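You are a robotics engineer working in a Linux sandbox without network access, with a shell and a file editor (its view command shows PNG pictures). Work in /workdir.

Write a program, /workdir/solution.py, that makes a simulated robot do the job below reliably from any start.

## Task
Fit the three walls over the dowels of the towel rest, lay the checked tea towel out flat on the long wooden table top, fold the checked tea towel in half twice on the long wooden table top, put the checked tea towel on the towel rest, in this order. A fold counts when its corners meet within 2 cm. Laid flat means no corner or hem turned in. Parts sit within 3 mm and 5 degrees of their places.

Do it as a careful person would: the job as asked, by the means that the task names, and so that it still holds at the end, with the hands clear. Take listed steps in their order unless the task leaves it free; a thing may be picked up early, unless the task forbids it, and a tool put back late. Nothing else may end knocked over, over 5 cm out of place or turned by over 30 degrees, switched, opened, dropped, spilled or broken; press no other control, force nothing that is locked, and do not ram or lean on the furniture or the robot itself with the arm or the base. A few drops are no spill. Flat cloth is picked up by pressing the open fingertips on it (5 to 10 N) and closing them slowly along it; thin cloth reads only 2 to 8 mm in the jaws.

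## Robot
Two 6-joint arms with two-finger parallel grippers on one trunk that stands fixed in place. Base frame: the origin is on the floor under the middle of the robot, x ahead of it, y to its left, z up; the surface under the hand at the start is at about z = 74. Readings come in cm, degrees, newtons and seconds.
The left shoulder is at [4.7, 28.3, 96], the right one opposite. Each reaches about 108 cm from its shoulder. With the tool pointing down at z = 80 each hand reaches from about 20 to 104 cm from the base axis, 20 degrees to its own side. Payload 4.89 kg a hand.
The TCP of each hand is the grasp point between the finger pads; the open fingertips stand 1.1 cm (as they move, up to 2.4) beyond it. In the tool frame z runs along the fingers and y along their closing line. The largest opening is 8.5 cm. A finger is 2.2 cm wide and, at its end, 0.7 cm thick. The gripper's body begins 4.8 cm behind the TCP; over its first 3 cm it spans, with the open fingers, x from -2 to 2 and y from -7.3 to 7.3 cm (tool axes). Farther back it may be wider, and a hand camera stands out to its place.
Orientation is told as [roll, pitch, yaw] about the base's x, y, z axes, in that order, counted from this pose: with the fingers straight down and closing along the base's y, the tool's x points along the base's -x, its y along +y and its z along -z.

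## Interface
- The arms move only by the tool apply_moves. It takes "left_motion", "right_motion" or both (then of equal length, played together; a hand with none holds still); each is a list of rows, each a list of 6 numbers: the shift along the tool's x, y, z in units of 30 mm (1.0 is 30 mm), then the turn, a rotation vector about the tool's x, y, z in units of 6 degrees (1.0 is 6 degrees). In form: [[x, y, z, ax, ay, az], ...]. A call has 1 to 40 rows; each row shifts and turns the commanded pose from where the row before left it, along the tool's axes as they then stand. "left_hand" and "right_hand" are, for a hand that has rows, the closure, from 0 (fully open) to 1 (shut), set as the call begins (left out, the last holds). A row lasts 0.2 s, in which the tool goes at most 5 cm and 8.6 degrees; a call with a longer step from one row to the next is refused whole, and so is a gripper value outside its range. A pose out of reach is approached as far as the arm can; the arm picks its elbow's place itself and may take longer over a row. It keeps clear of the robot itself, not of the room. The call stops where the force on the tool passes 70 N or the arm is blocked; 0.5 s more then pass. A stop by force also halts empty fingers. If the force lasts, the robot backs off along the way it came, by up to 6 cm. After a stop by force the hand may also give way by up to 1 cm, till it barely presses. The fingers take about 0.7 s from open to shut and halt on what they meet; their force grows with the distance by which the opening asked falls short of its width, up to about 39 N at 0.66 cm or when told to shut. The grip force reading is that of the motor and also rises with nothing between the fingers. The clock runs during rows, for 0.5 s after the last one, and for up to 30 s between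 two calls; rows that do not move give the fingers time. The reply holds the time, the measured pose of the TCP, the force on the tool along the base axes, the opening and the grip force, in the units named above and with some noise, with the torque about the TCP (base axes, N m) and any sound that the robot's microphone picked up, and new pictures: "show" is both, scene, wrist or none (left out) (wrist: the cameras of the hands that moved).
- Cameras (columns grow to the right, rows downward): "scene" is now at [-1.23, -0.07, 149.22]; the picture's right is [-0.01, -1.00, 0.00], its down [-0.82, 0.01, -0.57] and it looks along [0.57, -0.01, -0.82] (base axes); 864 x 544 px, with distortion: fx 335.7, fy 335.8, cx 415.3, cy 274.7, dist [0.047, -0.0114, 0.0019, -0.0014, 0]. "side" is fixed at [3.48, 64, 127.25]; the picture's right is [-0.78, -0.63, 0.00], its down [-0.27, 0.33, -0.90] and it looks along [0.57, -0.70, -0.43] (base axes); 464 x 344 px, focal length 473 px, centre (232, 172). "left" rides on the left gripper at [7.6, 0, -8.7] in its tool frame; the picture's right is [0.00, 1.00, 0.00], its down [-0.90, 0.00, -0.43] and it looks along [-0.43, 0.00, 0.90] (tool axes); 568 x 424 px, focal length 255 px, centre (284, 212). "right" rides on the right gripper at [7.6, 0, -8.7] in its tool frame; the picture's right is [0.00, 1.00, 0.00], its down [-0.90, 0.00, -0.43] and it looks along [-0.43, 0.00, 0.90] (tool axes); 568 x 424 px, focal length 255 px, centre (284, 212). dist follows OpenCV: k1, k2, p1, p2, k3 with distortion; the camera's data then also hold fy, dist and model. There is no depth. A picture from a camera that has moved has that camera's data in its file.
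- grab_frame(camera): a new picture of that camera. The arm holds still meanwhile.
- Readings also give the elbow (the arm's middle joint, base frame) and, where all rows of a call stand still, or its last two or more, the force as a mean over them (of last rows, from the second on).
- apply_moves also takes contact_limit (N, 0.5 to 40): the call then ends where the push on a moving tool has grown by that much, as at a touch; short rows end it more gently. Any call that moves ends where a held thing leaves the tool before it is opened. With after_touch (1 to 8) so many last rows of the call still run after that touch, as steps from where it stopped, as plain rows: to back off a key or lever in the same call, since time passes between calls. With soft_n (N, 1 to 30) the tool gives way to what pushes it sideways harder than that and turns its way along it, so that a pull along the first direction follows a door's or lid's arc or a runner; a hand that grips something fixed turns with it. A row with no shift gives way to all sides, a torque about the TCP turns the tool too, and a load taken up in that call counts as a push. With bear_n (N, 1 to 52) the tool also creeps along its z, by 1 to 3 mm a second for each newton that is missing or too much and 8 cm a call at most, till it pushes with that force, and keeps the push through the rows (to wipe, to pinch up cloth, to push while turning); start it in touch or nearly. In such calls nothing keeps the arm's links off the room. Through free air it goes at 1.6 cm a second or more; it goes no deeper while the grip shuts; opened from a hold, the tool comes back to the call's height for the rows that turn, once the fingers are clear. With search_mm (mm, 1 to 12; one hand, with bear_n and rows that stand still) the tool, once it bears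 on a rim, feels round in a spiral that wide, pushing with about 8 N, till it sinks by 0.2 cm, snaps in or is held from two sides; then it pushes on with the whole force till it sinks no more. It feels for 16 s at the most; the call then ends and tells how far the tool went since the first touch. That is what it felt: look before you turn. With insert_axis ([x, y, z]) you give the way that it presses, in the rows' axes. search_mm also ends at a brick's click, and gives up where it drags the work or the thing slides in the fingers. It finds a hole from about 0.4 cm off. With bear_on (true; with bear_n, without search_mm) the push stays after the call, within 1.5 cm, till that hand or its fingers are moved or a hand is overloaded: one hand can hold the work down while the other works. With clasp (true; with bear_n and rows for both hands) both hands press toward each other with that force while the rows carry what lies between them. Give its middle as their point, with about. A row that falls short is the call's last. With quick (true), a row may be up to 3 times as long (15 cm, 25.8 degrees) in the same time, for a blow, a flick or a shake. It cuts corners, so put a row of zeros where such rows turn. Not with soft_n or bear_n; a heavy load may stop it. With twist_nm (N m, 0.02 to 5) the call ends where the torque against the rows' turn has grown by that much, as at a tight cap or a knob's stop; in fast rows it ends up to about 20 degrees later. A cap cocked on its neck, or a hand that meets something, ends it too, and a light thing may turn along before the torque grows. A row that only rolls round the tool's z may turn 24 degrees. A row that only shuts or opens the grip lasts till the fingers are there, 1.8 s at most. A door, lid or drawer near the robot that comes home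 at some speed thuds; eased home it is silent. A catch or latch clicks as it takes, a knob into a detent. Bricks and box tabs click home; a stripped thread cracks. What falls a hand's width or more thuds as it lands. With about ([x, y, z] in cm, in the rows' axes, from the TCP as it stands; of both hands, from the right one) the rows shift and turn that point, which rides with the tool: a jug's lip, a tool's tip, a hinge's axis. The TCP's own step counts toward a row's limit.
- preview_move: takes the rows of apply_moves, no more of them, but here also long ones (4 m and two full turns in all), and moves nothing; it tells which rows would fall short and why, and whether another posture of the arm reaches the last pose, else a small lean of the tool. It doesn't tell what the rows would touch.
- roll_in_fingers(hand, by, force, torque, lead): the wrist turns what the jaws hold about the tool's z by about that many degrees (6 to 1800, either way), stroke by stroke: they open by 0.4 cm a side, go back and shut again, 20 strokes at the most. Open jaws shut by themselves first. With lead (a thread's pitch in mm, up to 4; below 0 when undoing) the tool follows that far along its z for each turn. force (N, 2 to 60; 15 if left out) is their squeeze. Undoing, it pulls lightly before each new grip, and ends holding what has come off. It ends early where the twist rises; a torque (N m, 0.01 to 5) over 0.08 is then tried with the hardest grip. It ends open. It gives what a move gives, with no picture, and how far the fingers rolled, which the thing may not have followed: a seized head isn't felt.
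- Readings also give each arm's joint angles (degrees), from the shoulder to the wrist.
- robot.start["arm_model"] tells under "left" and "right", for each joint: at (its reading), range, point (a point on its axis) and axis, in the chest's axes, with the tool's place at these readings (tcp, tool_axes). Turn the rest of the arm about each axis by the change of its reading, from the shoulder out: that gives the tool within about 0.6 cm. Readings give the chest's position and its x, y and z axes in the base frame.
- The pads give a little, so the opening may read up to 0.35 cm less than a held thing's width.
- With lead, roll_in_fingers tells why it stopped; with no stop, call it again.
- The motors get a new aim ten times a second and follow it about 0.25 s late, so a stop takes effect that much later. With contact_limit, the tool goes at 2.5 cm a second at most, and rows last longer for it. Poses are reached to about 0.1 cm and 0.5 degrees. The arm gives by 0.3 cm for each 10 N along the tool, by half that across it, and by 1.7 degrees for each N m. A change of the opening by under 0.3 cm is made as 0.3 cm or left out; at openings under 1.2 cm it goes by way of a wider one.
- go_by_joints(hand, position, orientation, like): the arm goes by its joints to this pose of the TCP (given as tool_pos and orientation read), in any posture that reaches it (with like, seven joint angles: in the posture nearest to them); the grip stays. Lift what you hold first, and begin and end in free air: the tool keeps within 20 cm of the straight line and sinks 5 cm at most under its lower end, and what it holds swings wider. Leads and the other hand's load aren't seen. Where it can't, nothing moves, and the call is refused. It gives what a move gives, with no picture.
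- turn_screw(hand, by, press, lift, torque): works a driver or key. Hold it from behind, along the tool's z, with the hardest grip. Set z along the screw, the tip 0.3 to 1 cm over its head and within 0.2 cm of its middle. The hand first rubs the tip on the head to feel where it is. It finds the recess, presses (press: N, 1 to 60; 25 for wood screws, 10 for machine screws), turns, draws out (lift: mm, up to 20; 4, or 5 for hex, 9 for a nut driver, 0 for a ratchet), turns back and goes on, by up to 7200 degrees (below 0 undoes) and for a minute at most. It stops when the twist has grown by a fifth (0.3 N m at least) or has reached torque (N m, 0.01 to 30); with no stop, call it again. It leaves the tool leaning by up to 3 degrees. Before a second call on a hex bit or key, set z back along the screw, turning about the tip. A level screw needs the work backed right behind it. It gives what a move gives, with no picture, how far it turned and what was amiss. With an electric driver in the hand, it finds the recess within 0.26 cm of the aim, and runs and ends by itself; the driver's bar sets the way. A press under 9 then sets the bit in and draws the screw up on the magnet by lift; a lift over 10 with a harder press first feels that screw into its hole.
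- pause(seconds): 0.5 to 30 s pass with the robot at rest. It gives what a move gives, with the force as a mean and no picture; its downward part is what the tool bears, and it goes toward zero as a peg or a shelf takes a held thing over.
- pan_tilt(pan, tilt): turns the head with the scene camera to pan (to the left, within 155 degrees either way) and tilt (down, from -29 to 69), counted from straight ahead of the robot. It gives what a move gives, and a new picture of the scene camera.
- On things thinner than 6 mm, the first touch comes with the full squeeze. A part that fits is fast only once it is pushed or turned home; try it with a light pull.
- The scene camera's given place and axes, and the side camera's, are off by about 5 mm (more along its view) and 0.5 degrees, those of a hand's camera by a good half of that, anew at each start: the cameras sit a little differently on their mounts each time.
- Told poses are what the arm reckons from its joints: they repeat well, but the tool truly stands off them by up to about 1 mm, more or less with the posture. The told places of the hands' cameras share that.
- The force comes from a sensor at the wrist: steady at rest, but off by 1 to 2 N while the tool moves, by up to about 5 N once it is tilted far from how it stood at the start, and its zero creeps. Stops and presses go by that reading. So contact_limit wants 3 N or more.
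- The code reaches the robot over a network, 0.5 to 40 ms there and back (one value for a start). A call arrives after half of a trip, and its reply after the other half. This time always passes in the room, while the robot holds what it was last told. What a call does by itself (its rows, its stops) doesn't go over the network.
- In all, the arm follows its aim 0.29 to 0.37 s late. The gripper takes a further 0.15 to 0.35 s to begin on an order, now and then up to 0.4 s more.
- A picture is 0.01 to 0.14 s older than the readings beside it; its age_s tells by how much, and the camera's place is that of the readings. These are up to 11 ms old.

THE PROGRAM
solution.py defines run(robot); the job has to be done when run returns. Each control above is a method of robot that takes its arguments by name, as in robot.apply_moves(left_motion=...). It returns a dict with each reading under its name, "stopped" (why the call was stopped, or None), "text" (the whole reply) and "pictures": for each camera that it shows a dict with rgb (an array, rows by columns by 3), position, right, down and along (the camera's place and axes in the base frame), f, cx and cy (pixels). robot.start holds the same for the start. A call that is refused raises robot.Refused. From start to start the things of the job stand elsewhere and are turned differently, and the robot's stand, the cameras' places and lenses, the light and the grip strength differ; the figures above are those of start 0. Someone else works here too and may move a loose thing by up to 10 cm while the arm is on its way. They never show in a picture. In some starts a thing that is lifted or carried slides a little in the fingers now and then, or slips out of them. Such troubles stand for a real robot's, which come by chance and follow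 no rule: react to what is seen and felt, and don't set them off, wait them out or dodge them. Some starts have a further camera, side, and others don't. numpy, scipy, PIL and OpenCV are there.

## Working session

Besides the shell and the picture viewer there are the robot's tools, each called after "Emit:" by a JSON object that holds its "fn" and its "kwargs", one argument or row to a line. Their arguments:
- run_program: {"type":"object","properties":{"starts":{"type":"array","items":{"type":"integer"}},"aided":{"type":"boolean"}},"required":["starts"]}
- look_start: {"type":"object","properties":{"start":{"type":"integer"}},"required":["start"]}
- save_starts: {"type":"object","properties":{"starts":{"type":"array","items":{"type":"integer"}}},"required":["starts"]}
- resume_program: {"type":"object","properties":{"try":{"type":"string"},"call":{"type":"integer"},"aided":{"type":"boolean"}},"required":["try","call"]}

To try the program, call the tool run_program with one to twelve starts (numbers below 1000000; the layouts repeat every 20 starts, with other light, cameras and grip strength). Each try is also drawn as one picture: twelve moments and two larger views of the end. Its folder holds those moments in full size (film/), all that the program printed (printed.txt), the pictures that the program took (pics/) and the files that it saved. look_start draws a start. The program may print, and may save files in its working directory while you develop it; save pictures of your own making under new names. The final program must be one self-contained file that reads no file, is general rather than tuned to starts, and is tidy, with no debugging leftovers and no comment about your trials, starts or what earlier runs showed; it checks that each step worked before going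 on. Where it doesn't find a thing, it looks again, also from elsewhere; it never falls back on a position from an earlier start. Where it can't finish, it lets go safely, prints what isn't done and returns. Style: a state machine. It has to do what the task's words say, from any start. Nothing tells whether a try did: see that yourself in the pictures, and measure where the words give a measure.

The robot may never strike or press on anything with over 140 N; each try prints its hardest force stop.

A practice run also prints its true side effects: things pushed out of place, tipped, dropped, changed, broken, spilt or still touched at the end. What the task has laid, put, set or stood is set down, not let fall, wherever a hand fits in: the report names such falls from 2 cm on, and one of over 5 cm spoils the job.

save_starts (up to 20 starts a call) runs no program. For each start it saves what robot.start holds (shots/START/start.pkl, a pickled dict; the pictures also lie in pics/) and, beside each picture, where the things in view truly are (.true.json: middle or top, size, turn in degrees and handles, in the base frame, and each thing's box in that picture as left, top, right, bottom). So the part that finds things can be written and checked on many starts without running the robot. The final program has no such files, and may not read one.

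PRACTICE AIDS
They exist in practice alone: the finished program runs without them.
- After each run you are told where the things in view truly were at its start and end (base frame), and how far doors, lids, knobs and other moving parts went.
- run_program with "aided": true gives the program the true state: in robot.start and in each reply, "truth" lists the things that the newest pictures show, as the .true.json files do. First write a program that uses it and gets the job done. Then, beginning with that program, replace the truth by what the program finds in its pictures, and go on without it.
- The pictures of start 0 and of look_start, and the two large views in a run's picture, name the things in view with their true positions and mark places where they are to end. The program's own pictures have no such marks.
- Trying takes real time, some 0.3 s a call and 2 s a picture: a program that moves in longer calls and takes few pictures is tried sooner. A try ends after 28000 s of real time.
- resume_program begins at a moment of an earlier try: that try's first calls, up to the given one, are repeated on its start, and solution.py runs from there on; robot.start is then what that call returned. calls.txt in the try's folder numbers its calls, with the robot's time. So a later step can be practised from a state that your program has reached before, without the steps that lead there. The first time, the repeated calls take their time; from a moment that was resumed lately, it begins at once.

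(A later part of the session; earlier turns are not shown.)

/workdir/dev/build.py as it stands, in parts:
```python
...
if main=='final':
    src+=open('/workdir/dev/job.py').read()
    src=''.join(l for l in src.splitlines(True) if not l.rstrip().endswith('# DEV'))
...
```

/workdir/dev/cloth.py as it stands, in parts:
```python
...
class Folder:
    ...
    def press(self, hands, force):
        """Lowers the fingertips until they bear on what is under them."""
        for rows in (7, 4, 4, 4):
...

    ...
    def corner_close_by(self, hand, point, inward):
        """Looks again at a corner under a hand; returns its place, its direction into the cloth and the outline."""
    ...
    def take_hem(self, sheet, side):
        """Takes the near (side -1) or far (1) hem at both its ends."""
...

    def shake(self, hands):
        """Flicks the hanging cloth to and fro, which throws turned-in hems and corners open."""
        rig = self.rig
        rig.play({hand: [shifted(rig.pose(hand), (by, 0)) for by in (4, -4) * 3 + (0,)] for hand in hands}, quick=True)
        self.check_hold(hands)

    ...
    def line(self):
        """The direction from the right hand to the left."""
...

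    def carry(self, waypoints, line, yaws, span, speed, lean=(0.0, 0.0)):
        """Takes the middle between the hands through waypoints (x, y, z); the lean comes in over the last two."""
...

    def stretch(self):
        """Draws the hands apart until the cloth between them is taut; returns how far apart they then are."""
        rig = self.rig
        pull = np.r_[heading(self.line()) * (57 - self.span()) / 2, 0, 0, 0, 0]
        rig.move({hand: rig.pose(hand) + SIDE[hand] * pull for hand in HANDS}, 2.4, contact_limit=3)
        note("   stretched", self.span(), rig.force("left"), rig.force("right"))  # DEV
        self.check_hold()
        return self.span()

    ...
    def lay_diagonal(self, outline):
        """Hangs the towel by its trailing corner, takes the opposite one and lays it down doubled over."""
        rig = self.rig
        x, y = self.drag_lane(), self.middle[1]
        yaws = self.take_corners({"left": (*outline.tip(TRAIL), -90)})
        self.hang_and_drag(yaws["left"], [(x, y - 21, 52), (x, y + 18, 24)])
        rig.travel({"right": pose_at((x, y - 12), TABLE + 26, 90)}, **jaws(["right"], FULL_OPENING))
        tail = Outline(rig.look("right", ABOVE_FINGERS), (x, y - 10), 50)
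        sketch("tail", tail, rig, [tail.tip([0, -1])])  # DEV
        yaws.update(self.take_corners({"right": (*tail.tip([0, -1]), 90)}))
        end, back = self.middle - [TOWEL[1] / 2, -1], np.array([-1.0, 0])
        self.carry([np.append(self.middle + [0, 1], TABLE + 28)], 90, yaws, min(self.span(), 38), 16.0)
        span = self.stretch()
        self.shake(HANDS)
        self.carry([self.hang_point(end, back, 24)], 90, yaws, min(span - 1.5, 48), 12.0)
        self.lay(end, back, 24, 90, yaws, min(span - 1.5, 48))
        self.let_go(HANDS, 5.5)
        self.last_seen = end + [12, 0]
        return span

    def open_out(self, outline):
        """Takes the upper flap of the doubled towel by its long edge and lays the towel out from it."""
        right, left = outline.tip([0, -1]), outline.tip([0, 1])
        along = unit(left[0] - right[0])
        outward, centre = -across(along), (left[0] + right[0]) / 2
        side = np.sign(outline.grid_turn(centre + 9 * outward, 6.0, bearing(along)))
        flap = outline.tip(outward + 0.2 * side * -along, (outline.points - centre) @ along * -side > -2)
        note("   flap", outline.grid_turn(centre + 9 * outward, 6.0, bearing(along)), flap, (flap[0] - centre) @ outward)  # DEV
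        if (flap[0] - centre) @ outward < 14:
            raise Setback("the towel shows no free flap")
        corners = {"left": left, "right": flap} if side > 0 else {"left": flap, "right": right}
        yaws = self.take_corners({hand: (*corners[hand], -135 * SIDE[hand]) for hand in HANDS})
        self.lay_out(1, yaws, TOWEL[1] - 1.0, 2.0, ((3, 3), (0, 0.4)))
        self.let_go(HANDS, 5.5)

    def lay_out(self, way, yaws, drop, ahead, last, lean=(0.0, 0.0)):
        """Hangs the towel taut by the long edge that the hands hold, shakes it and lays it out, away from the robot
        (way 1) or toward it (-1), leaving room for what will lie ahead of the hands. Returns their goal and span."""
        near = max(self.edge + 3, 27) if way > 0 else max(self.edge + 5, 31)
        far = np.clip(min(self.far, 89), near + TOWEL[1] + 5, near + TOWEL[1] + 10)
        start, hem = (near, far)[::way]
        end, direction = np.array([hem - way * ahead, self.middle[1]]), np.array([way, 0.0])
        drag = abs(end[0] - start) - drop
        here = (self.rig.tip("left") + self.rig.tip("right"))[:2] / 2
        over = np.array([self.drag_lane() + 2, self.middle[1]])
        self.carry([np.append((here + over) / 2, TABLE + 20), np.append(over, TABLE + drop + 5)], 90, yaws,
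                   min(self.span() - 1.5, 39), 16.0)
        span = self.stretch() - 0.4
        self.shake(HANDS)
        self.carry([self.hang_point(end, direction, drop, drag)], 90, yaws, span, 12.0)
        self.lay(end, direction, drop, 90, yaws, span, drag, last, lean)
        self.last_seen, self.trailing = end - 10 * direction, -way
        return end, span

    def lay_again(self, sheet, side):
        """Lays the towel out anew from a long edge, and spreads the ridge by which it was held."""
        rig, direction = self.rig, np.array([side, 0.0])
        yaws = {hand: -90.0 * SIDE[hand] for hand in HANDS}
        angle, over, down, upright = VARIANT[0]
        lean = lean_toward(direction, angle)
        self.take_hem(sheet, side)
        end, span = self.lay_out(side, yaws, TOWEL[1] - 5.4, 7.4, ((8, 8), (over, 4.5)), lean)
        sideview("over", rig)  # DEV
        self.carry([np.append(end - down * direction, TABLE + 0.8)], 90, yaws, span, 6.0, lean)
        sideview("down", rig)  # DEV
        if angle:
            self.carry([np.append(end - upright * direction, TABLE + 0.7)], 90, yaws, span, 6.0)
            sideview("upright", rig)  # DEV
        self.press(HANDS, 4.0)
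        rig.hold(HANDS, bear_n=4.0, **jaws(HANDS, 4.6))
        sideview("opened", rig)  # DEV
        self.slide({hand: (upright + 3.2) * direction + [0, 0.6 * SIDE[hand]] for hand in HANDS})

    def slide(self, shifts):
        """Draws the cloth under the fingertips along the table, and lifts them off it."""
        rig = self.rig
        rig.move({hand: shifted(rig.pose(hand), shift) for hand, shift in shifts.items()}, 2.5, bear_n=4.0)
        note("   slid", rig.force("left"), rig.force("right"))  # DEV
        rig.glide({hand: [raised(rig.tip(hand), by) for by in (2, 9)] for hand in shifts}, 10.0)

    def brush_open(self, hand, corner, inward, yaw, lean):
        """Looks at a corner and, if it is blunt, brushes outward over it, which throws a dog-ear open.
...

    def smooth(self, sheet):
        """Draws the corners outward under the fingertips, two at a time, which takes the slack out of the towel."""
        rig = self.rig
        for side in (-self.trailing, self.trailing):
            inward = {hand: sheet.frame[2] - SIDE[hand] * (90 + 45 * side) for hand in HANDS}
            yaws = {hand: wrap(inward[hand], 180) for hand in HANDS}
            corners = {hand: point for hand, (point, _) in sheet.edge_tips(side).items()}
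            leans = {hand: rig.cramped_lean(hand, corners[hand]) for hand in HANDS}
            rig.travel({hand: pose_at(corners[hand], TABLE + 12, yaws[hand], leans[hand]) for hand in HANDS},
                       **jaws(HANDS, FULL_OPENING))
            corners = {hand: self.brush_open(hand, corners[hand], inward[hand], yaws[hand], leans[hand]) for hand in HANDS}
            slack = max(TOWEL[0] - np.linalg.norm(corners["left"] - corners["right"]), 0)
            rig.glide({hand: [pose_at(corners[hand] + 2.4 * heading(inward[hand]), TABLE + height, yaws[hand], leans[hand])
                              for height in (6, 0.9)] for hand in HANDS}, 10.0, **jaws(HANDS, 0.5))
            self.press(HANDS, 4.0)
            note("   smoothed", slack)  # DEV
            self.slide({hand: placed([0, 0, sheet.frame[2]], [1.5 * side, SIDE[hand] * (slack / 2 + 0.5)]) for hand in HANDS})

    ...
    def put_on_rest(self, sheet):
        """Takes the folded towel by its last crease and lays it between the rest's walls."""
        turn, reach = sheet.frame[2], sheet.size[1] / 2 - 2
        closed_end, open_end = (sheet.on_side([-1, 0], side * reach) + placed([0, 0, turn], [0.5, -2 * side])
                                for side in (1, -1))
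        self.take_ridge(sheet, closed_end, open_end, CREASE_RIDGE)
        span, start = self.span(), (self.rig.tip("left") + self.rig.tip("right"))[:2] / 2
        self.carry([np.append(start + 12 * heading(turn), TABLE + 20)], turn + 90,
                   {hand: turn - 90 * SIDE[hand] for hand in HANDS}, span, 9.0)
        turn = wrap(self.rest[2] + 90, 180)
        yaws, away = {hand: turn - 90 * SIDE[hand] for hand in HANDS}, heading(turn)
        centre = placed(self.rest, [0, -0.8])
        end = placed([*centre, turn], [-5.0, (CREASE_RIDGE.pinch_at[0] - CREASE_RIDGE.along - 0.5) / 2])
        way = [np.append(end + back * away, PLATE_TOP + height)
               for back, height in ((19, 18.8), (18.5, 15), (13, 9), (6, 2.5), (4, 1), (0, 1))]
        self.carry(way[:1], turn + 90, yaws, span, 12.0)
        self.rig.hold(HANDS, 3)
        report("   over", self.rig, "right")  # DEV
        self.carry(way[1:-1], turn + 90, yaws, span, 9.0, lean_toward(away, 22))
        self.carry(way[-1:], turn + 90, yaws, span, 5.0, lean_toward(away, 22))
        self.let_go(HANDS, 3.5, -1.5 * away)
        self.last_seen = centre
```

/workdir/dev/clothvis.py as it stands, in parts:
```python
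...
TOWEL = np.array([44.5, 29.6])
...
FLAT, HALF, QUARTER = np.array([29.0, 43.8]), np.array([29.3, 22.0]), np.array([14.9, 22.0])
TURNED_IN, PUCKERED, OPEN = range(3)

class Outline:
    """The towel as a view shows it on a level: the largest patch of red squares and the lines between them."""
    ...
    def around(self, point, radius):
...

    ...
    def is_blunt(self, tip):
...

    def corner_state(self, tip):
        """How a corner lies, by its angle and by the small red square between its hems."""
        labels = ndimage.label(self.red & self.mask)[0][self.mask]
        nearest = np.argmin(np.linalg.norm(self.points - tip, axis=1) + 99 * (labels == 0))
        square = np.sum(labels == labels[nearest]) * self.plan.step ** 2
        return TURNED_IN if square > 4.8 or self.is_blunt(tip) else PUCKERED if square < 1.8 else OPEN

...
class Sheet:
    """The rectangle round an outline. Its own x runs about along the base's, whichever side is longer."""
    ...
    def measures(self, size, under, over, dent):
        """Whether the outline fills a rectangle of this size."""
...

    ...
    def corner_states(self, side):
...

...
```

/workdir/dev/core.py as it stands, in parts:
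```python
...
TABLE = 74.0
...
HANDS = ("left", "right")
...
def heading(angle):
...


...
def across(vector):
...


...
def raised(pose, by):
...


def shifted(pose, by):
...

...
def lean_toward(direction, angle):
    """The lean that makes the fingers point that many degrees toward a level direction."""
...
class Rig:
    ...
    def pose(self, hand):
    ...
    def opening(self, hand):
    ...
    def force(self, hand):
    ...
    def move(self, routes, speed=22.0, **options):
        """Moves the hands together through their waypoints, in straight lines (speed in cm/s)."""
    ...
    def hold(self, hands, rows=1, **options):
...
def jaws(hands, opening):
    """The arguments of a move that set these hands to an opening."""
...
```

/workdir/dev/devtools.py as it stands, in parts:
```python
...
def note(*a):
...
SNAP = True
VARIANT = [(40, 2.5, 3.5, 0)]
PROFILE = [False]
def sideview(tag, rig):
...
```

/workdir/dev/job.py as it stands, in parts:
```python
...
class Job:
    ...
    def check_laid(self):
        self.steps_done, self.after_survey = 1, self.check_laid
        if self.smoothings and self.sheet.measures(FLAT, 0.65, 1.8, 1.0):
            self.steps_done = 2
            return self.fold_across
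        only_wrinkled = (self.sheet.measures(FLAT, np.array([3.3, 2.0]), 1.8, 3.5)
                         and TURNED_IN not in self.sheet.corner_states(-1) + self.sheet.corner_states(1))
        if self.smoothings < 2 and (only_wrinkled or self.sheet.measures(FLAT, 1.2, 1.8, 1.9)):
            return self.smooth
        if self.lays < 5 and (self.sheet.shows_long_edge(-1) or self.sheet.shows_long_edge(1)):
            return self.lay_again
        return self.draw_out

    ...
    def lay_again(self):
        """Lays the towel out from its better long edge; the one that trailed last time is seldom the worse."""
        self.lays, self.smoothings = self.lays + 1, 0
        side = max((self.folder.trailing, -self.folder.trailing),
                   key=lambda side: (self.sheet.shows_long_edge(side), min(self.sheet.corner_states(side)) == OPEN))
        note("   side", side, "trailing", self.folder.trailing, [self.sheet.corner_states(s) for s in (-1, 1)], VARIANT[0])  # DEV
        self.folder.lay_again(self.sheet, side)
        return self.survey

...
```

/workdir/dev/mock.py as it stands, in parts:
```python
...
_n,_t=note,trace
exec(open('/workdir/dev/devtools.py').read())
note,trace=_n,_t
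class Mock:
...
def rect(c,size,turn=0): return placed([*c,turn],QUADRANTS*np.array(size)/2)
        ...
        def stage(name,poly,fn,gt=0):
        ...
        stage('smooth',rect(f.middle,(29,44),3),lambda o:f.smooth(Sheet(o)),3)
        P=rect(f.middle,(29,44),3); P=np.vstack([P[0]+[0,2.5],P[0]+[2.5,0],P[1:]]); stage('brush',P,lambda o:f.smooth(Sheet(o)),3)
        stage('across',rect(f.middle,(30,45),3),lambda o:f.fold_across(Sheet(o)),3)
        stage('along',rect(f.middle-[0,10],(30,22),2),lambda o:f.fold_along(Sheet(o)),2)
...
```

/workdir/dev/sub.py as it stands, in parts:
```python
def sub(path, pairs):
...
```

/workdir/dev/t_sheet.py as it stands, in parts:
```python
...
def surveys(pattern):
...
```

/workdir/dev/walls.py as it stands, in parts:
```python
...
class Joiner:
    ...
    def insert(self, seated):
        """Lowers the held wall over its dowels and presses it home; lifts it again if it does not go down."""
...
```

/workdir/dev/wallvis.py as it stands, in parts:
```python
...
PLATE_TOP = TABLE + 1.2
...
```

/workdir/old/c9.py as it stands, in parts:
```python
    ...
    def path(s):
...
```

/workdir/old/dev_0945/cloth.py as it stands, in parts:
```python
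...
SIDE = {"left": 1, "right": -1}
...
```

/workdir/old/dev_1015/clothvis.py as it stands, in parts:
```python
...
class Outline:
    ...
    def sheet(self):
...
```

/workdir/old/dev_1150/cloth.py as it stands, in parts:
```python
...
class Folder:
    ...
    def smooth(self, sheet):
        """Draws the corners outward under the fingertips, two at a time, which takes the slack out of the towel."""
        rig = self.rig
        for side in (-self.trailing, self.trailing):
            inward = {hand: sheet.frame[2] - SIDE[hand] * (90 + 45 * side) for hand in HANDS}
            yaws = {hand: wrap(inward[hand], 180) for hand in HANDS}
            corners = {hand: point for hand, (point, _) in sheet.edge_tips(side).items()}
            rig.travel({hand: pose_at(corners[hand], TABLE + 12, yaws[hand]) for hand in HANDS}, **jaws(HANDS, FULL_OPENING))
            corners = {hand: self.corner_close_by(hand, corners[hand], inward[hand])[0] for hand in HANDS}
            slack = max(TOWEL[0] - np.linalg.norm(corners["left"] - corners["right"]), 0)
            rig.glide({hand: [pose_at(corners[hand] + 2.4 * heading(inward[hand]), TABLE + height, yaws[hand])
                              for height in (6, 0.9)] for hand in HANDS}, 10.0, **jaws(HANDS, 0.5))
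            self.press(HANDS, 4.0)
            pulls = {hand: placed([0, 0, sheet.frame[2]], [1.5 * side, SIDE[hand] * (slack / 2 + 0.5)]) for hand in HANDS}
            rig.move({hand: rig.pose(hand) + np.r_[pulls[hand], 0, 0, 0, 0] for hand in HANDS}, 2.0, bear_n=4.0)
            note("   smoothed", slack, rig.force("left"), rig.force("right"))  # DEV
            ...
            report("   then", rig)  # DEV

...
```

View /workdir/v/a.png

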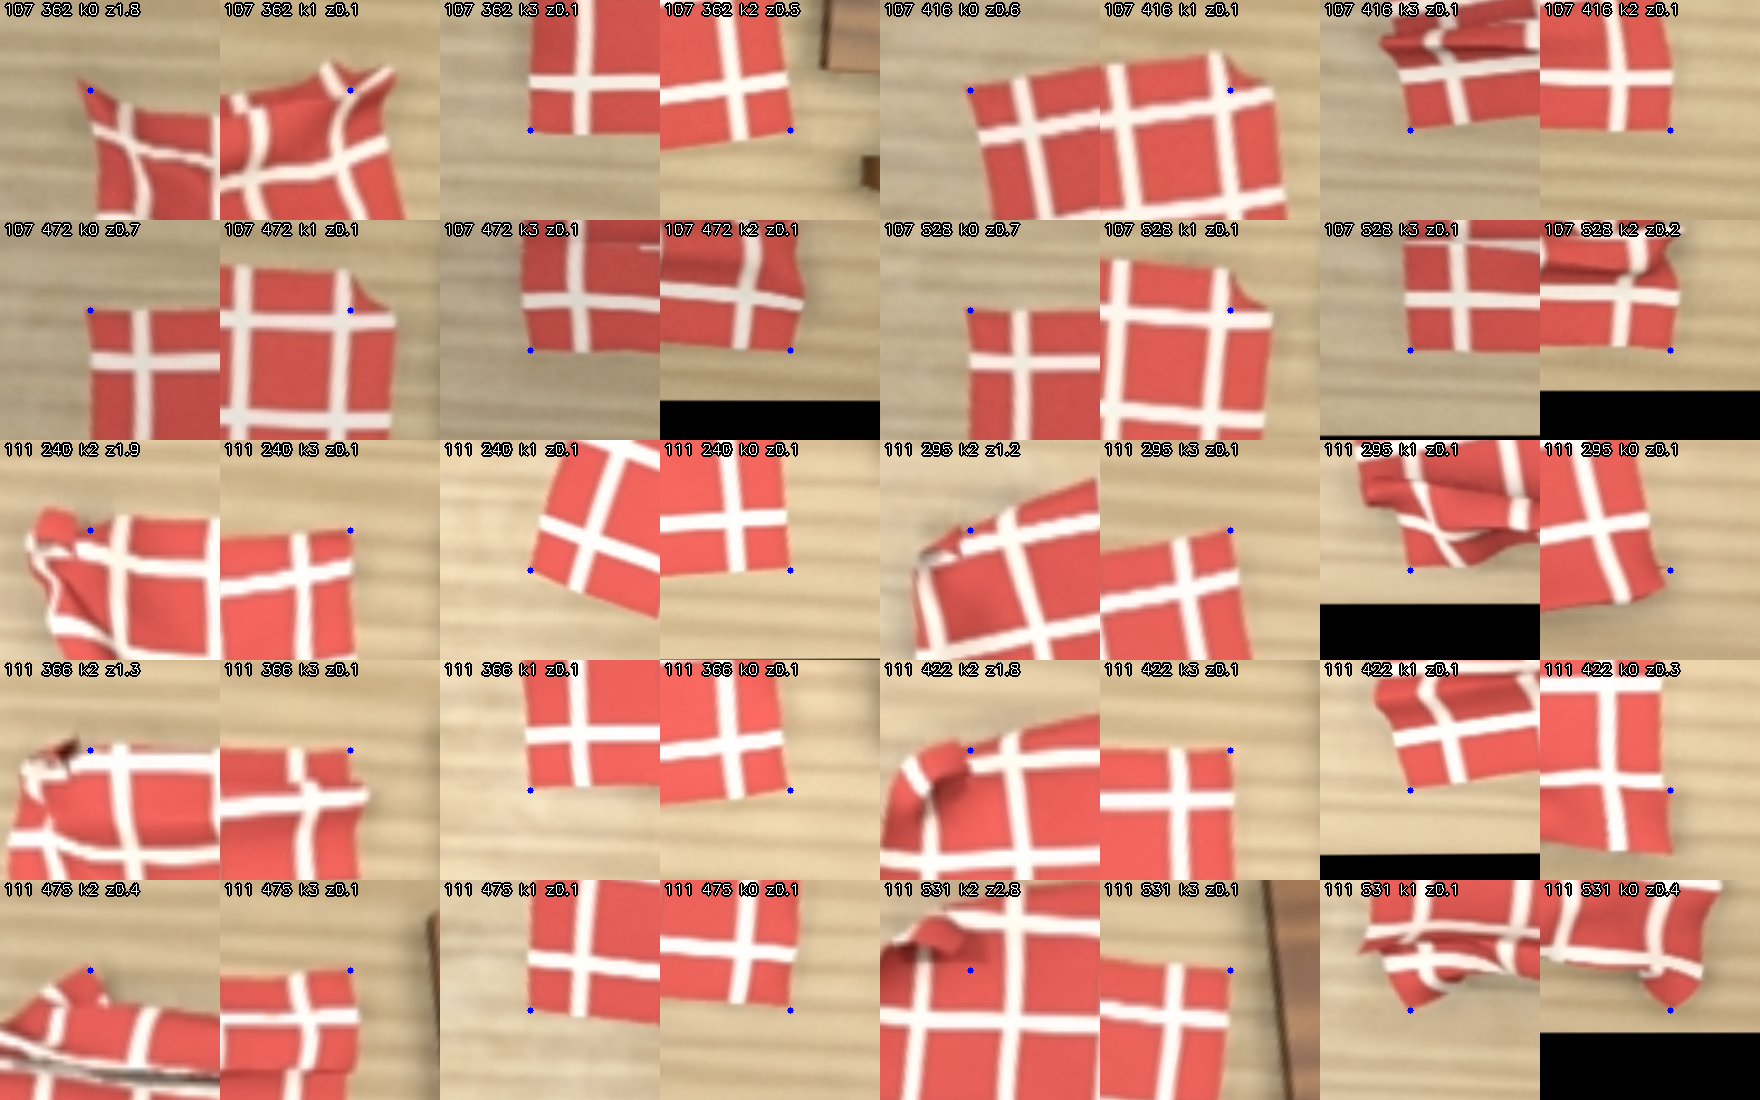

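```bash
cd /workdir
python3 - <<'E'
import sys; sys.path.insert(0,'dev')
from sub import sub
s=open('dev/cloth.py').read()
a=s.index('    def lay_again(self'); b=s.index('    def smooth(')
new='''    def lay_again(self, sheet, side):
        """Lays the towel out anew from a long edge. The strip beyond the fingers is set down pointing ahead;
        then the leading fingertips alone bear on it and draw out the ridge by which the towel was held."""
        rig, direction = self.rig, np.array([side, 0.0])
        yaws = {hand: -90.0 * SIDE[hand] for hand in HANDS}
        ahead, behind = lean_toward(direction, VARIANT[0][0]), lean_toward(direction, -VARIANT[0][1])
        self.take_hem(sheet, side)
        end, span = self.lay_out(side, yaws, TOWEL[0] - 1.3, TOWEL[1] - 5.4, 9.5, ((8, 8), (2, 4.5)), ahead)
        sideview("over", rig)  # DEV
        self.carry([np.append(end - 3 * direction, TABLE + 0.8)], 90, yaws, span, 6.0, ahead)
        self.carry([np.append(end + 1.2 * direction, TABLE + 0.8)], 90, yaws, span, 6.0, behind)
        sideview("upright", rig)  # DEV
        self.press(HANDS, 4.0)
        rig.hold(HANDS, bear_n=4.0, **jaws(HANDS, VARIANT[0][2]))
        sideview("opened", rig)  # DEV
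        self.slide({hand: (6.3 - VARIANT[0][2] / 2) * direction + [0, 0.6 * SIDE[hand]] for hand in HANDS})

    def slide(self, shifts):
        """Draws the cloth under the fingertips along the table, and lifts them off it."""
        rig = self.rig
        rig.move({hand: shifted(rig.pose(hand), shift) for hand, shift in shifts.items()}, 2.5, bear_n=4.0)
        note("   slid", rig.force("left"), rig.force("right"))  # DEV
        if len(shifts) == 2 and rig.opening("left") > 2: sideview("slid", rig)  # DEV
        rig.move({hand: [raised(rig.pose(hand), by) for by in (1, 9)] for hand in shifts}, (5.0, 12.0))

'''
s=s[:a]+new+s[b:]
open('dev/cloth.py','w').write(s)
sub('dev/cloth.py',[
('def lay_out(self, way, yaws, drop, ahead, last, lean=(0.0, 0.0)):','def lay_out(self, way, yaws, width, drop, ahead, last, lean=(0.0, 0.0)):'),
('''        near = max(self.edge + 3, 27) if way > 0 else max(self.edge + 5, 31)
        far = np.clip(min(self.far, 89), near + TOWEL[1] + 5, near + TOWEL[1] + 10)''',
'''        near = max(self.edge + 1, 27) if way > 0 else max(self.edge + 5, 33.5)
        far = np.clip(min(self.far + 1, 86), near + TOWEL[1] + 6, near + TOWEL[1] + 12)'''),
('''        span = self.stretch() - 0.4
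        self.shake(HANDS)''','''        span = self.stretch(width) - 0.4
        self.shake(HANDS, 6.0)'''),
('self.last_seen, self.trailing = end - 10 * direction, -way','self.last_seen, self.trailing = np.array([hem - way * TOWEL[1] / 2, end[1]]), -way'),
('self.lay_out(1, yaws, TOWEL[1] - 1.0, 2.0, ((3, 3), (0, 0.4)))','self.lay_out(1, yaws, TOWEL[0], TOWEL[1] - 1.0, 2.0, ((3, 3), (0, 0.4)))'),
('''    def stretch(self):
        """Draws the hands apart until the cloth between them is taut; returns how far apart they then are."""
        rig = self.rig
        pull = np.r_[heading(self.line()) * (57 - self.span()) / 2, 0, 0, 0, 0]''',
'''    def stretch(self, most):
        """Draws the hands apart until the cloth between them is taut; returns how far apart they then are."""
        rig = self.rig
        pull = np.r_[heading(self.line()) * (most - self.span()) / 2, 0, 0, 0, 0]'''),
('span = self.stretch()\n        self.shake(HANDS)','span = self.stretch(np.linalg.norm(TOWEL) - 1)\n        self.shake(HANDS)'),
('def shake(self, hands):','def shake(self, hands, swing=4.0):'),
('for by in (4, -4) * 3 + (0,)]','for by in (swing, -swing) * 3 + (0,)]'),
('''            corners = {hand: self.brush_open(hand, corners[hand], inward[hand], yaws[hand], leans[hand]) for hand in HANDS}
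''','''            corners = {hand: self.corner_close_by(hand, corners[hand], inward[hand])[0] for hand in HANDS}
'''),
('''        way = [np.append(end + back * away, PLATE_TOP + height)
               for back, height in ((19, 18.8), (18.5, 15), (13, 9), (6, 2.5), (4, 1), (0, 1))]''',
'''        back, low = (20.7, 14.2) if across(heading(self.rest[2])) @ away > 0 else (19.3, 12.8)
        way = [np.append(end + back * away, PLATE_TOP + height) for back, height in
               ((back + 0.3, 18.8), (back, low), (back - 7, low - 2.8), (6, 2.8), (4, 1.3), (0, 1.3))]'''),
])
sub('dev/clothvis.py',[('TURNED_IN, PUCKERED, OPEN = range(3)','HEM_TURNED_IN, DOG_EARED, PUCKERED, OPEN = range(4)'),
('return TURNED_IN if square > 4.8 or self.is_blunt(tip) else PUCKERED if square < 1.8 else OPEN',
'return HEM_TURNED_IN if square > 4.8 else DOG_EARED if self.is_blunt(tip) else PUCKERED if square < 1.8 else OPEN')])
sub('dev/job.py',[('''                         and TURNED_IN not in self.sheet.corner_states(-1) + self.sheet.corner_states(1))
        if self.smoothings < 2 and (only_wrinkled or self.sheet.measures(FLAT, 1.2, 1.8, 1.9)):''',
'''                         and min(self.sheet.corner_states(-1) + self.sheet.corner_states(1)) > DOG_EARED)
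        if self.smoothings < 2 and (only_wrinkled or self.sheet.measures(FLAT, 1.2, 1.8, 1.3)):'''),
('min(self.sheet.corner_states(side)) == OPEN))','HEM_TURNED_IN not in self.sheet.corner_states(side)))'),
])
sub('dev/devtools.py',[('VARIANT = [(40, 2.5, 3.5, 0)]','VARIANT = [(30, 11, 4.6)]')])
s=open('dev/mock.py').read()
s=s.replace("P=rect(f.middle,(29,44),3); P=np.vstack([P[0]+[0,2.5],P[0]+[2.5,0],P[1:]]); stage('brush',P,lambda o:f.smooth(Sheet(o)),3)\n","pass\n")
open('dev/mock.py','w').write(s)
E
cat > dev/t_corner.py <<'E'
import sys
args=sys.argv[1:]
exec(open('/workdir/dev/t_sheet.py').read().split("if __name__")[0])
for pat in args:
  for name,t,v,K,o in surveys(pat):
    if o<0.85: continue
    out=Outline(v,K[:,:2].mean(0),90); sh=Sheet(out)
    txt=''
    for p,_ in sh.tips:
        i=np.argmin(np.linalg.norm(K[:,:2]-p,axis=1)); 
        labels = ndimage.label(out.red & out.mask)[0][out.mask]
        nearest = np.argmin(np.linalg.norm(out.points - p, axis=1) + 99 * (labels == 0))
        sq=np.sum(labels == labels[nearest])*0.04
        txt+=' | s%d sq%4.1f a%4.1f d%.1f z%.1f'%(out.corner_state(p),sq,out.around(p,4).sum()*0.04,np.linalg.norm(K[i,:2]-p),K[i,2]-74)
    print(name[-3:],'%4d %.2f'%(t,o),sh.size,'d%.1f'%sh.dent,txt)
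E
python3 dev/t_corner.py '044_start*' '045_start*' | cut -c1-190
```

```text
t81  417 0.89 [26.2 43.4] d1.6  | s0 sq 8.4 a14.4 d0.7 z0.1 | s3 sq 2.3 a12.2 d0.4 z0.6 | s3 sq 3.6 a13.0 d0.0 z1.0 | s0 sq 8.4 a14.0 d0.5 z0.3
t81  464 0.95 [28.5 44. ] d1.9  | s3 sq 4.1 a13.7 d0.5 z0.1 | s0 sq 7.4 a13.9 d0.7 z0.1 | s3 sq 2.4 a12.9 d0.4 z0.4 | s3 sq 4.0 a14.4 d0.6 z0.1
t81  512 0.92 [26.3 44.2] d2.7  | s3 sq 4.2 a13.9 d0.5 z0.1 | s0 sq 7.7 a14.2 d0.6 z0.1 | s0 sq 7.5 a14.6 d0.5 z0.1 | s0 sq 7.7 a13.6 d0.3 z0.1
t81  560 0.93 [28.  44.3] d2.5  | s3 sq 3.1 a13.7 d0.7 z0.1 | s3 sq 3.6 a13.2 d0.2 z0.8 | s3 sq 3.4 a14.0 d0.5 z0.1 | s3 sq 4.0 a16.6 d0.7 z0.1
t81  576 0.93 [28.  44.3] d2.5  | s3 sq 3.0 a13.8 d0.7 z0.1 | s3 sq 3.6 a13.2 d0.2 z0.8 | s3 sq 3.5 a14.1 d0.5 z0.1 | s3 sq 4.0 a15.9 d0.6 z0.1
t81  591 0.93 [28.  44.3] d2.5  | s3 sq 3.1 a13.7 d0.7 z0.1 | s3 sq 3.6 a13.2 d0.2 z0.8 | s3 sq 3.5 a14.1 d0.5 z0.1 | s3 sq 4.0 a16.1 d0.6 z0.1
t81  638 0.92 [26.4 44.4] d1.1  | s3 sq 3.6 a14.1 d0.6 z0.1 | s2 sq 0.2 a11.4 d0.7 z0.1 | s0 sq 7.4 a13.0 d0.8 z0.1 | s3 sq 4.0 a14.8 d0.5 z0.1
t81  701 0.92 [26.8 44.3] d1.5  | s0 sq 8.6 a13.8 d0.5 z0.1 | s3 sq 2.2 a14.7 d0.6 z0.1 | s3 sq 3.8 a15.0 d0.5 z0.1 | s3 sq 2.5 a15.6 d0.7 z0.2
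t83  455 0.91 [26.6 44. ] d1.1  | s0 sq 7.7 a15.6 d1.5 z2.9 | s3 sq 3.8 a13.0 d0.3 z1.6 | s3 sq 3.2 a14.1 d0.4 z0.2 | s3 sq 2.5 a13.0 d0.2 z0.1
t83  491 0.95 [27.  44.6] d1.0  | s0 sq 8.5 a16.7 d2.5 z2.9 | s3 sq 4.3 a12.8 d0.2 z1.5 | s3 sq 3.1 a14.3 d0.5 z0.2 | s3 sq 2.5 a12.8 d0.7 z-0.3
t83  537 0.97 [29.1 44.4] d2.6  | s1 sq 1.6 a18.2 d0.7 z2.4 | s0 sq 8.0 a12.4 d0.6 z0.1 | s1 sq 0.2 a18.6 d0.8 z0.1 | s3 sq 3.4 a14.1 d0.4 z0.1
t83  582 0.99 [29.1 44.4] d3.3  | s0 sq 7.8 a14.5 d2.6 z3.3 | s3 sq 3.7 a14.9 d0.7 z0.2 | s3 sq 2.4 a14.6 d0.5 z0.1 | s3 sq 3.7 a15.0 d0.4 z0.1
t83  629 0.98 [29.1 44.1] d2.3  | s1 sq 2.0 a17.4 d0.7 z2.5 | s2 sq 0.7 a14.9 d0.5 z0.1 | s2 sq 1.2 a16.5 d0.6 z0.1 | s3 sq 4.1 a13.4 d0.3 z0.1
t83  787 0.92 [28.4 43.6] d3.0  | s3 sq 4.0 a13.7 d0.7 z0.1 | s0 sq 7.6 a13.5 d1.1 z0.1 | s3 sq 3.4 a 8.7 d0.2 z0.5 | s1 sq 0.6 a20.7 d1.2 z0.1
t83  833 0.99 [29.1 44.4] d2.9  | s3 sq 3.6 a14.1 d0.7 z0.1 | s3 sq 3.2 a13.9 d0.9 z0.1 | s3 sq 3.3 a13.3 d0.3 z0.1 | s0 sq 7.4 a17.6 d2.5 z0.1
t86  391 0.91 [29.2 42.4] d5.9  | s1 sq 1.2 a19.8 d1.0 z0.1 | s3 sq 3.3 a14.4 d0.7 z0.1 | s2 sq 0.7 a16.5 d0.4 z1.3 | s3 sq 3.3 a14.4 d0.4 z0.1
t86  414 0.91 [29.3 42.4] d5.5  | s1 sq 1.1 a19.4 d0.8 z0.1 | s3 sq 3.4 a14.1 d0.6 z0.1 | s0 sq 7.0 a13.8 d2.1 z1.1 | s3 sq 3.1 a14.4 d0.4 z0.1
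t86  462 0.93 [26.1 44.4] d1.0  | s0 sq 6.5 a13.4 d2.7 z0.1 | s3 sq 3.4 a14.2 d0.6 z0.1 | s3 sq 2.2 a15.8 d0.2 z1.3 | s0 sq 7.2 a12.8 d0.3 z0.1
t86  509 0.99 [29.1 44.4] d1.4  | s3 sq 3.2 a15.5 d0.6 z0.1 | s3 sq 2.8 a13.5 d0.7 z0.1 | s2 sq 0.8 a10.1 d1.2 z1.1 | s3 sq 4.1 a14.6 d0.6 z0.1
t86  538 1.00 [29.5 44.4] d1.8  | s3 sq 3.8 a14.6 d0.4 z0.2 | s3 sq 3.7 a14.1 d0.7 z0.1 | s1 sq 0.4 a19.1 d0.7 z0.5 | s3 sq 4.0 a14.3 d0.4 z0.1
t86  560 1.00 [29.4 44.3] d3.0  | s3 sq 3.7 a14.2 d0.4 z0.2 | s3 sq 3.8 a13.3 d0.6 z0.1 | s0 sq 7.0 a18.2 d2.6 z0.1 | s3 sq 4.3 a14.2 d0.3 z0.1
t86  606 0.92 [26.3 44.4] d2.8  | s1 sq 0.9 a20.3 d0.8 z0.1 | s0 sq 8.0 a14.3 d0.5 z0.1 | s0 sq 7.6 a14.8 d1.8 z0.1 | s0 sq 7.4 a15.1 d0.9 z0.1
t86  775 0.86 [27.8 40.7] d1.8  | s3 sq 3.6 a15.4 d0.0 z1.0 | s3 sq 2.9 a13.0 d0.5 z0.6 | s0 sq 5.6 a20.8 d2.1 z0.1 | s3 sq 4.1 a11.8 d1.7 z0.1
t86  822 0.94 [28.8 44.1] d2.4  | s1 sq 0.4 a20.6 d0.7 z0.1 | s3 sq 3.8 a13.7 d0.3 z0.6 | s3 sq 3.0 a15.3 d0.7 z0.1 | s2 sq 1.2 a 8.7 d0.4 z0.1
t90  417 0.94 [28.7 43.3] d2.3  | s3 sq 3.8 a13.8 d0.5 z0.2 | s0 sq33.8 a10.6 d1.4 z0.1 | s3 sq 3.1 a12.0 d0.4 z0.5 | s3 sq 3.4 a13.2 d0.6 z0.1
t90  475 0.98 [28.6 44. ] d0.9  | s3 sq 3.4 a14.4 d0.6 z0.1 | s3 sq 3.0 a14.6 d0.5 z0.1 | s3 sq 3.4 a12.1 d0.3 z0.7 | s3 sq 3.8 a14.0 d0.5 z0.1
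t90  510 1.00 [29.2 44.3] d0.7  | s3 sq 3.7 a14.2 d0.6 z0.1 | s3 sq 3.0 a14.8 d0.6 z0.1 | s3 sq 3.8 a12.7 d0.4 z0.6 | s3 sq 3.4 a14.3 d0.4 z0.1
t97  518 0.97 [29.  44.3] d2.6  | s3 sq 3.8 a13.7 d0.6 z0.1 | s0 sq 8.3 a11.9 d0.8 z0.1 | s3 sq 3.0 a13.9 d0.6 z0.1 | s3 sq 3.1 a13.8 d0.7 z0.1
t97  687 0.89 [28.1 42.8] d2.7  | s3 sq 3.6 a15.5 d0.2 z1.5 | s0 sq29.7 a14.9 d1.1 z1.6 | s3 sq 2.7 a11.1 d0.6 z2.4 | s3 sq 4.2 a14.1 d0.5 z0.1
t97  732 1.00 [28.9 44.4] d1.4  | s1 sq 3.0 a17.4 d0.6 z1.6 | s3 sq 3.1 a15.1 d0.5 z0.1 | s3 sq 3.2 a14.1 d0.4 z1.1 | s3 sq 4.0 a14.5 d0.6 z0.1
t97  770 1.00 [29.4 44.5] d0.7  | s3 sq 3.7 a14.6 d0.3 z1.2 | s3 sq 3.3 a14.0 d0.5 z0.1 | s3 sq 3.8 a13.2 d0.1 z1.0 | s3 sq 4.0 a14.2 d0.5 z0.1
t98  321 0.94 [28.5 43.7] d1.9  | s3 sq 4.0 a14.1 d0.5 z0.1 | s0 sq 5.4 a13.4 d1.4 z0.1 | s3 sq 3.2 a10.5 d0.1 z1.3 | s3 sq 4.2 a13.4 d0.5 z0.8
t98  352 0.99 [29.1 44.3] d2.4  | s3 sq 3.9 a14.2 d0.5 z0.1 | s2 sq 0.7 a 7.7 d0.9 z1.0 | s3 sq 3.6 a13.7 d0.3 z0.4 | s3 sq 4.2 a13.3 d0.4 z0.5
t98  384 0.99 [29.2 44.4] d2.4  | s3 sq 3.9 a13.7 d0.4 z0.1 | s2 sq 0.6 a 8.7 d1.3 z0.9 | s3 sq 3.4 a13.7 d0.3 z0.3 | s3 sq 4.3 a13.8 d0.5 z0.5
t98  441 0.99 [29.1 44.6] d2.8  | s0 sq 7.9 a14.4 d1.4 z0.1 | s3 sq 3.8 a12.9 d0.3 z1.0 | s3 sq 3.4 a14.5 d0.5 z0.2 | s2 sq 1.4 a 9.7 d0.7 z0.1
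t98  488 1.00 [29.2 44.5] d2.5  | s3 sq 3.8 a14.1 d0.6 z0.1 | s0 sq 8.4 a13.0 d1.2 z0.3 | s3 sq 3.2 a15.3 d0.5 z0.1 | s3 sq 3.9 a14.8 d0.6 z0.1
t98  534 0.94 [26.5 44.4] d3.0  | s3 sq 3.4 a14.5 d0.6 z0.1 | s0 sq 8.2 a15.4 d0.4 z0.1 | s0 sq 8.3 a14.4 d0.7 z0.1 | s0 sq 7.7 a14.0 d0.5 z0.1
t98  583 0.93 [26.7 44.3] d1.6  | s0 sq 8.7 a14.3 d0.5 z0.1 | s3 sq 3.7 a12.7 d0.0 z0.8 | s3 sq 3.9 a14.4 d0.5 z0.3 | s0 sq23.8 a15.0 d1.1 z3.4
t98  634 0.99 [29.3 44.6] d2.7  | s3 sq 3.8 a14.2 d0.6 z0.1 | s0 sq 7.8 a13.3 d1.4 z0.2 | s3 sq 3.2 a14.7 d0.5 z0.1 | s3 sq 3.9 a14.6 d0.6 z0.1
t98  807 0.90 [26.3 43.4] d2.0  | s0 sq 8.6 a13.6 d0.7 z0.1 | s0 sq 6.0 a15.9 d2.7 z0.1 | s3 sq 2.8 a12.5 d0.5 z0.1 | s0 sq 8.5 a13.8 d0.7 z0.1
t98  851 0.91 [26.7 44. ] d1.2  | s3 sq 3.9 a14.0 d0.5 z0.1 | s0 sq 6.9 a12.6 d2.4 z0.1 | s0 sq 6.8 a12.9 d0.8 z0.1 | s3 sq 3.8 a14.1 d0.7 z0.1
101  544 0.88 [27.5 42.9] d2.9  | s0 sq 8.0 a13.6 d0.6 z0.1 | s3 sq 3.6 a13.2 d0.5 z0.1 | s3 sq 2.0 a12.2 d0.9 z1.9 | s0 sq 8.2 a17.6 d3.8 z0.4
104  519 0.89 [28.1 44.4] d4.7  | s3 sq 4.2 a13.5 d0.5 z0.2 | s3 sq 3.6 a14.8 d0.3 z0.4 | s3 sq 3.5 a15.4 d0.5 z0.1 | s3 sq 3.8 a13.7 d0.3 z0.4
105  353 0.93 [28.1 44.2] d4.9  | s3 sq 3.7 a13.4 d0.5 z0.5 | s3 sq 3.0 a14.8 d0.6 z0.1 | s3 sq 3.5 a13.9 d0.4 z1.1 | s0 sq 7.2 a13.2 d0.7 z0.1
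105  461 0.89 [27.1 44.4] d4.2  | s3 sq 3.6 a14.8 d0.5 z0.1 | s3 sq 2.8 a14.9 d0.6 z0.1 | s3 sq 3.8 a13.1 d0.4 z0.5 | s1 sq 1.4 a20.6 d0.8 z0.1
105  516 1.00 [29.  44.5] d1.8  | s3 sq 3.4 a14.7 d0.6 z0.1 | s1 sq 0.7 a19.0 d0.6 z0.1 | s3 sq 3.2 a12.8 d0.5 z0.6 | s3 sq 3.6 a15.0 d0.4 z0.1
107  362 0.89 [27.5 43.8] d3.0  | s3 sq 4.0 a14.6 d0.4 z0.5 | s3 sq 3.8 a13.2 d1.7 z0.1 | s3 sq 1.8 a 8.6 d0.2 z1.8 | s3 sq 3.8 a13.8 d0.4 z0.1
107  416 0.89 [28.2 44.3] d4.7  | s3 sq 4.2 a13.7 d0.4 z0.1 | s1 sq 0.6 a19.6 d0.8 z0.1 | s3 sq 3.8 a12.2 d0.2 z0.6 | s3 sq 4.2 a14.8 d0.5 z0.1
111  240 0.85 [28.3 41.5] d4.9  | s3 sq 3.8 a13.4 d0.5 z0.1 | s3 sq 2.4 a12.6 d0.5 z0.1 | s3 sq 3.8 a11.1 d2.3 z1.9 | s3 sq 3.7 a16.2 d0.7 z0.1
111  366 0.87 [25.5 43.8] d1.6  | s3 sq 3.7 a13.9 d0.6 z0.1 | s3 sq 3.1 a14.8 d0.6 z0.1 | s0 sq12.0 a18.6 d4.3 z1.3 | s3 sq 3.8 a13.9 d0.6 z0.1
112  227 0.86 [29.4 41.2] d7.1  | s1 sq 2.0 a18.2 d5.1 z0.1 | s0 sq 6.6 a 4.9 d0.5 z0.2 | s3 sq 3.7 a12.4 d0.3 z1.0 | s3 sq 4.2 a13.9 d0.4 z0.1
```

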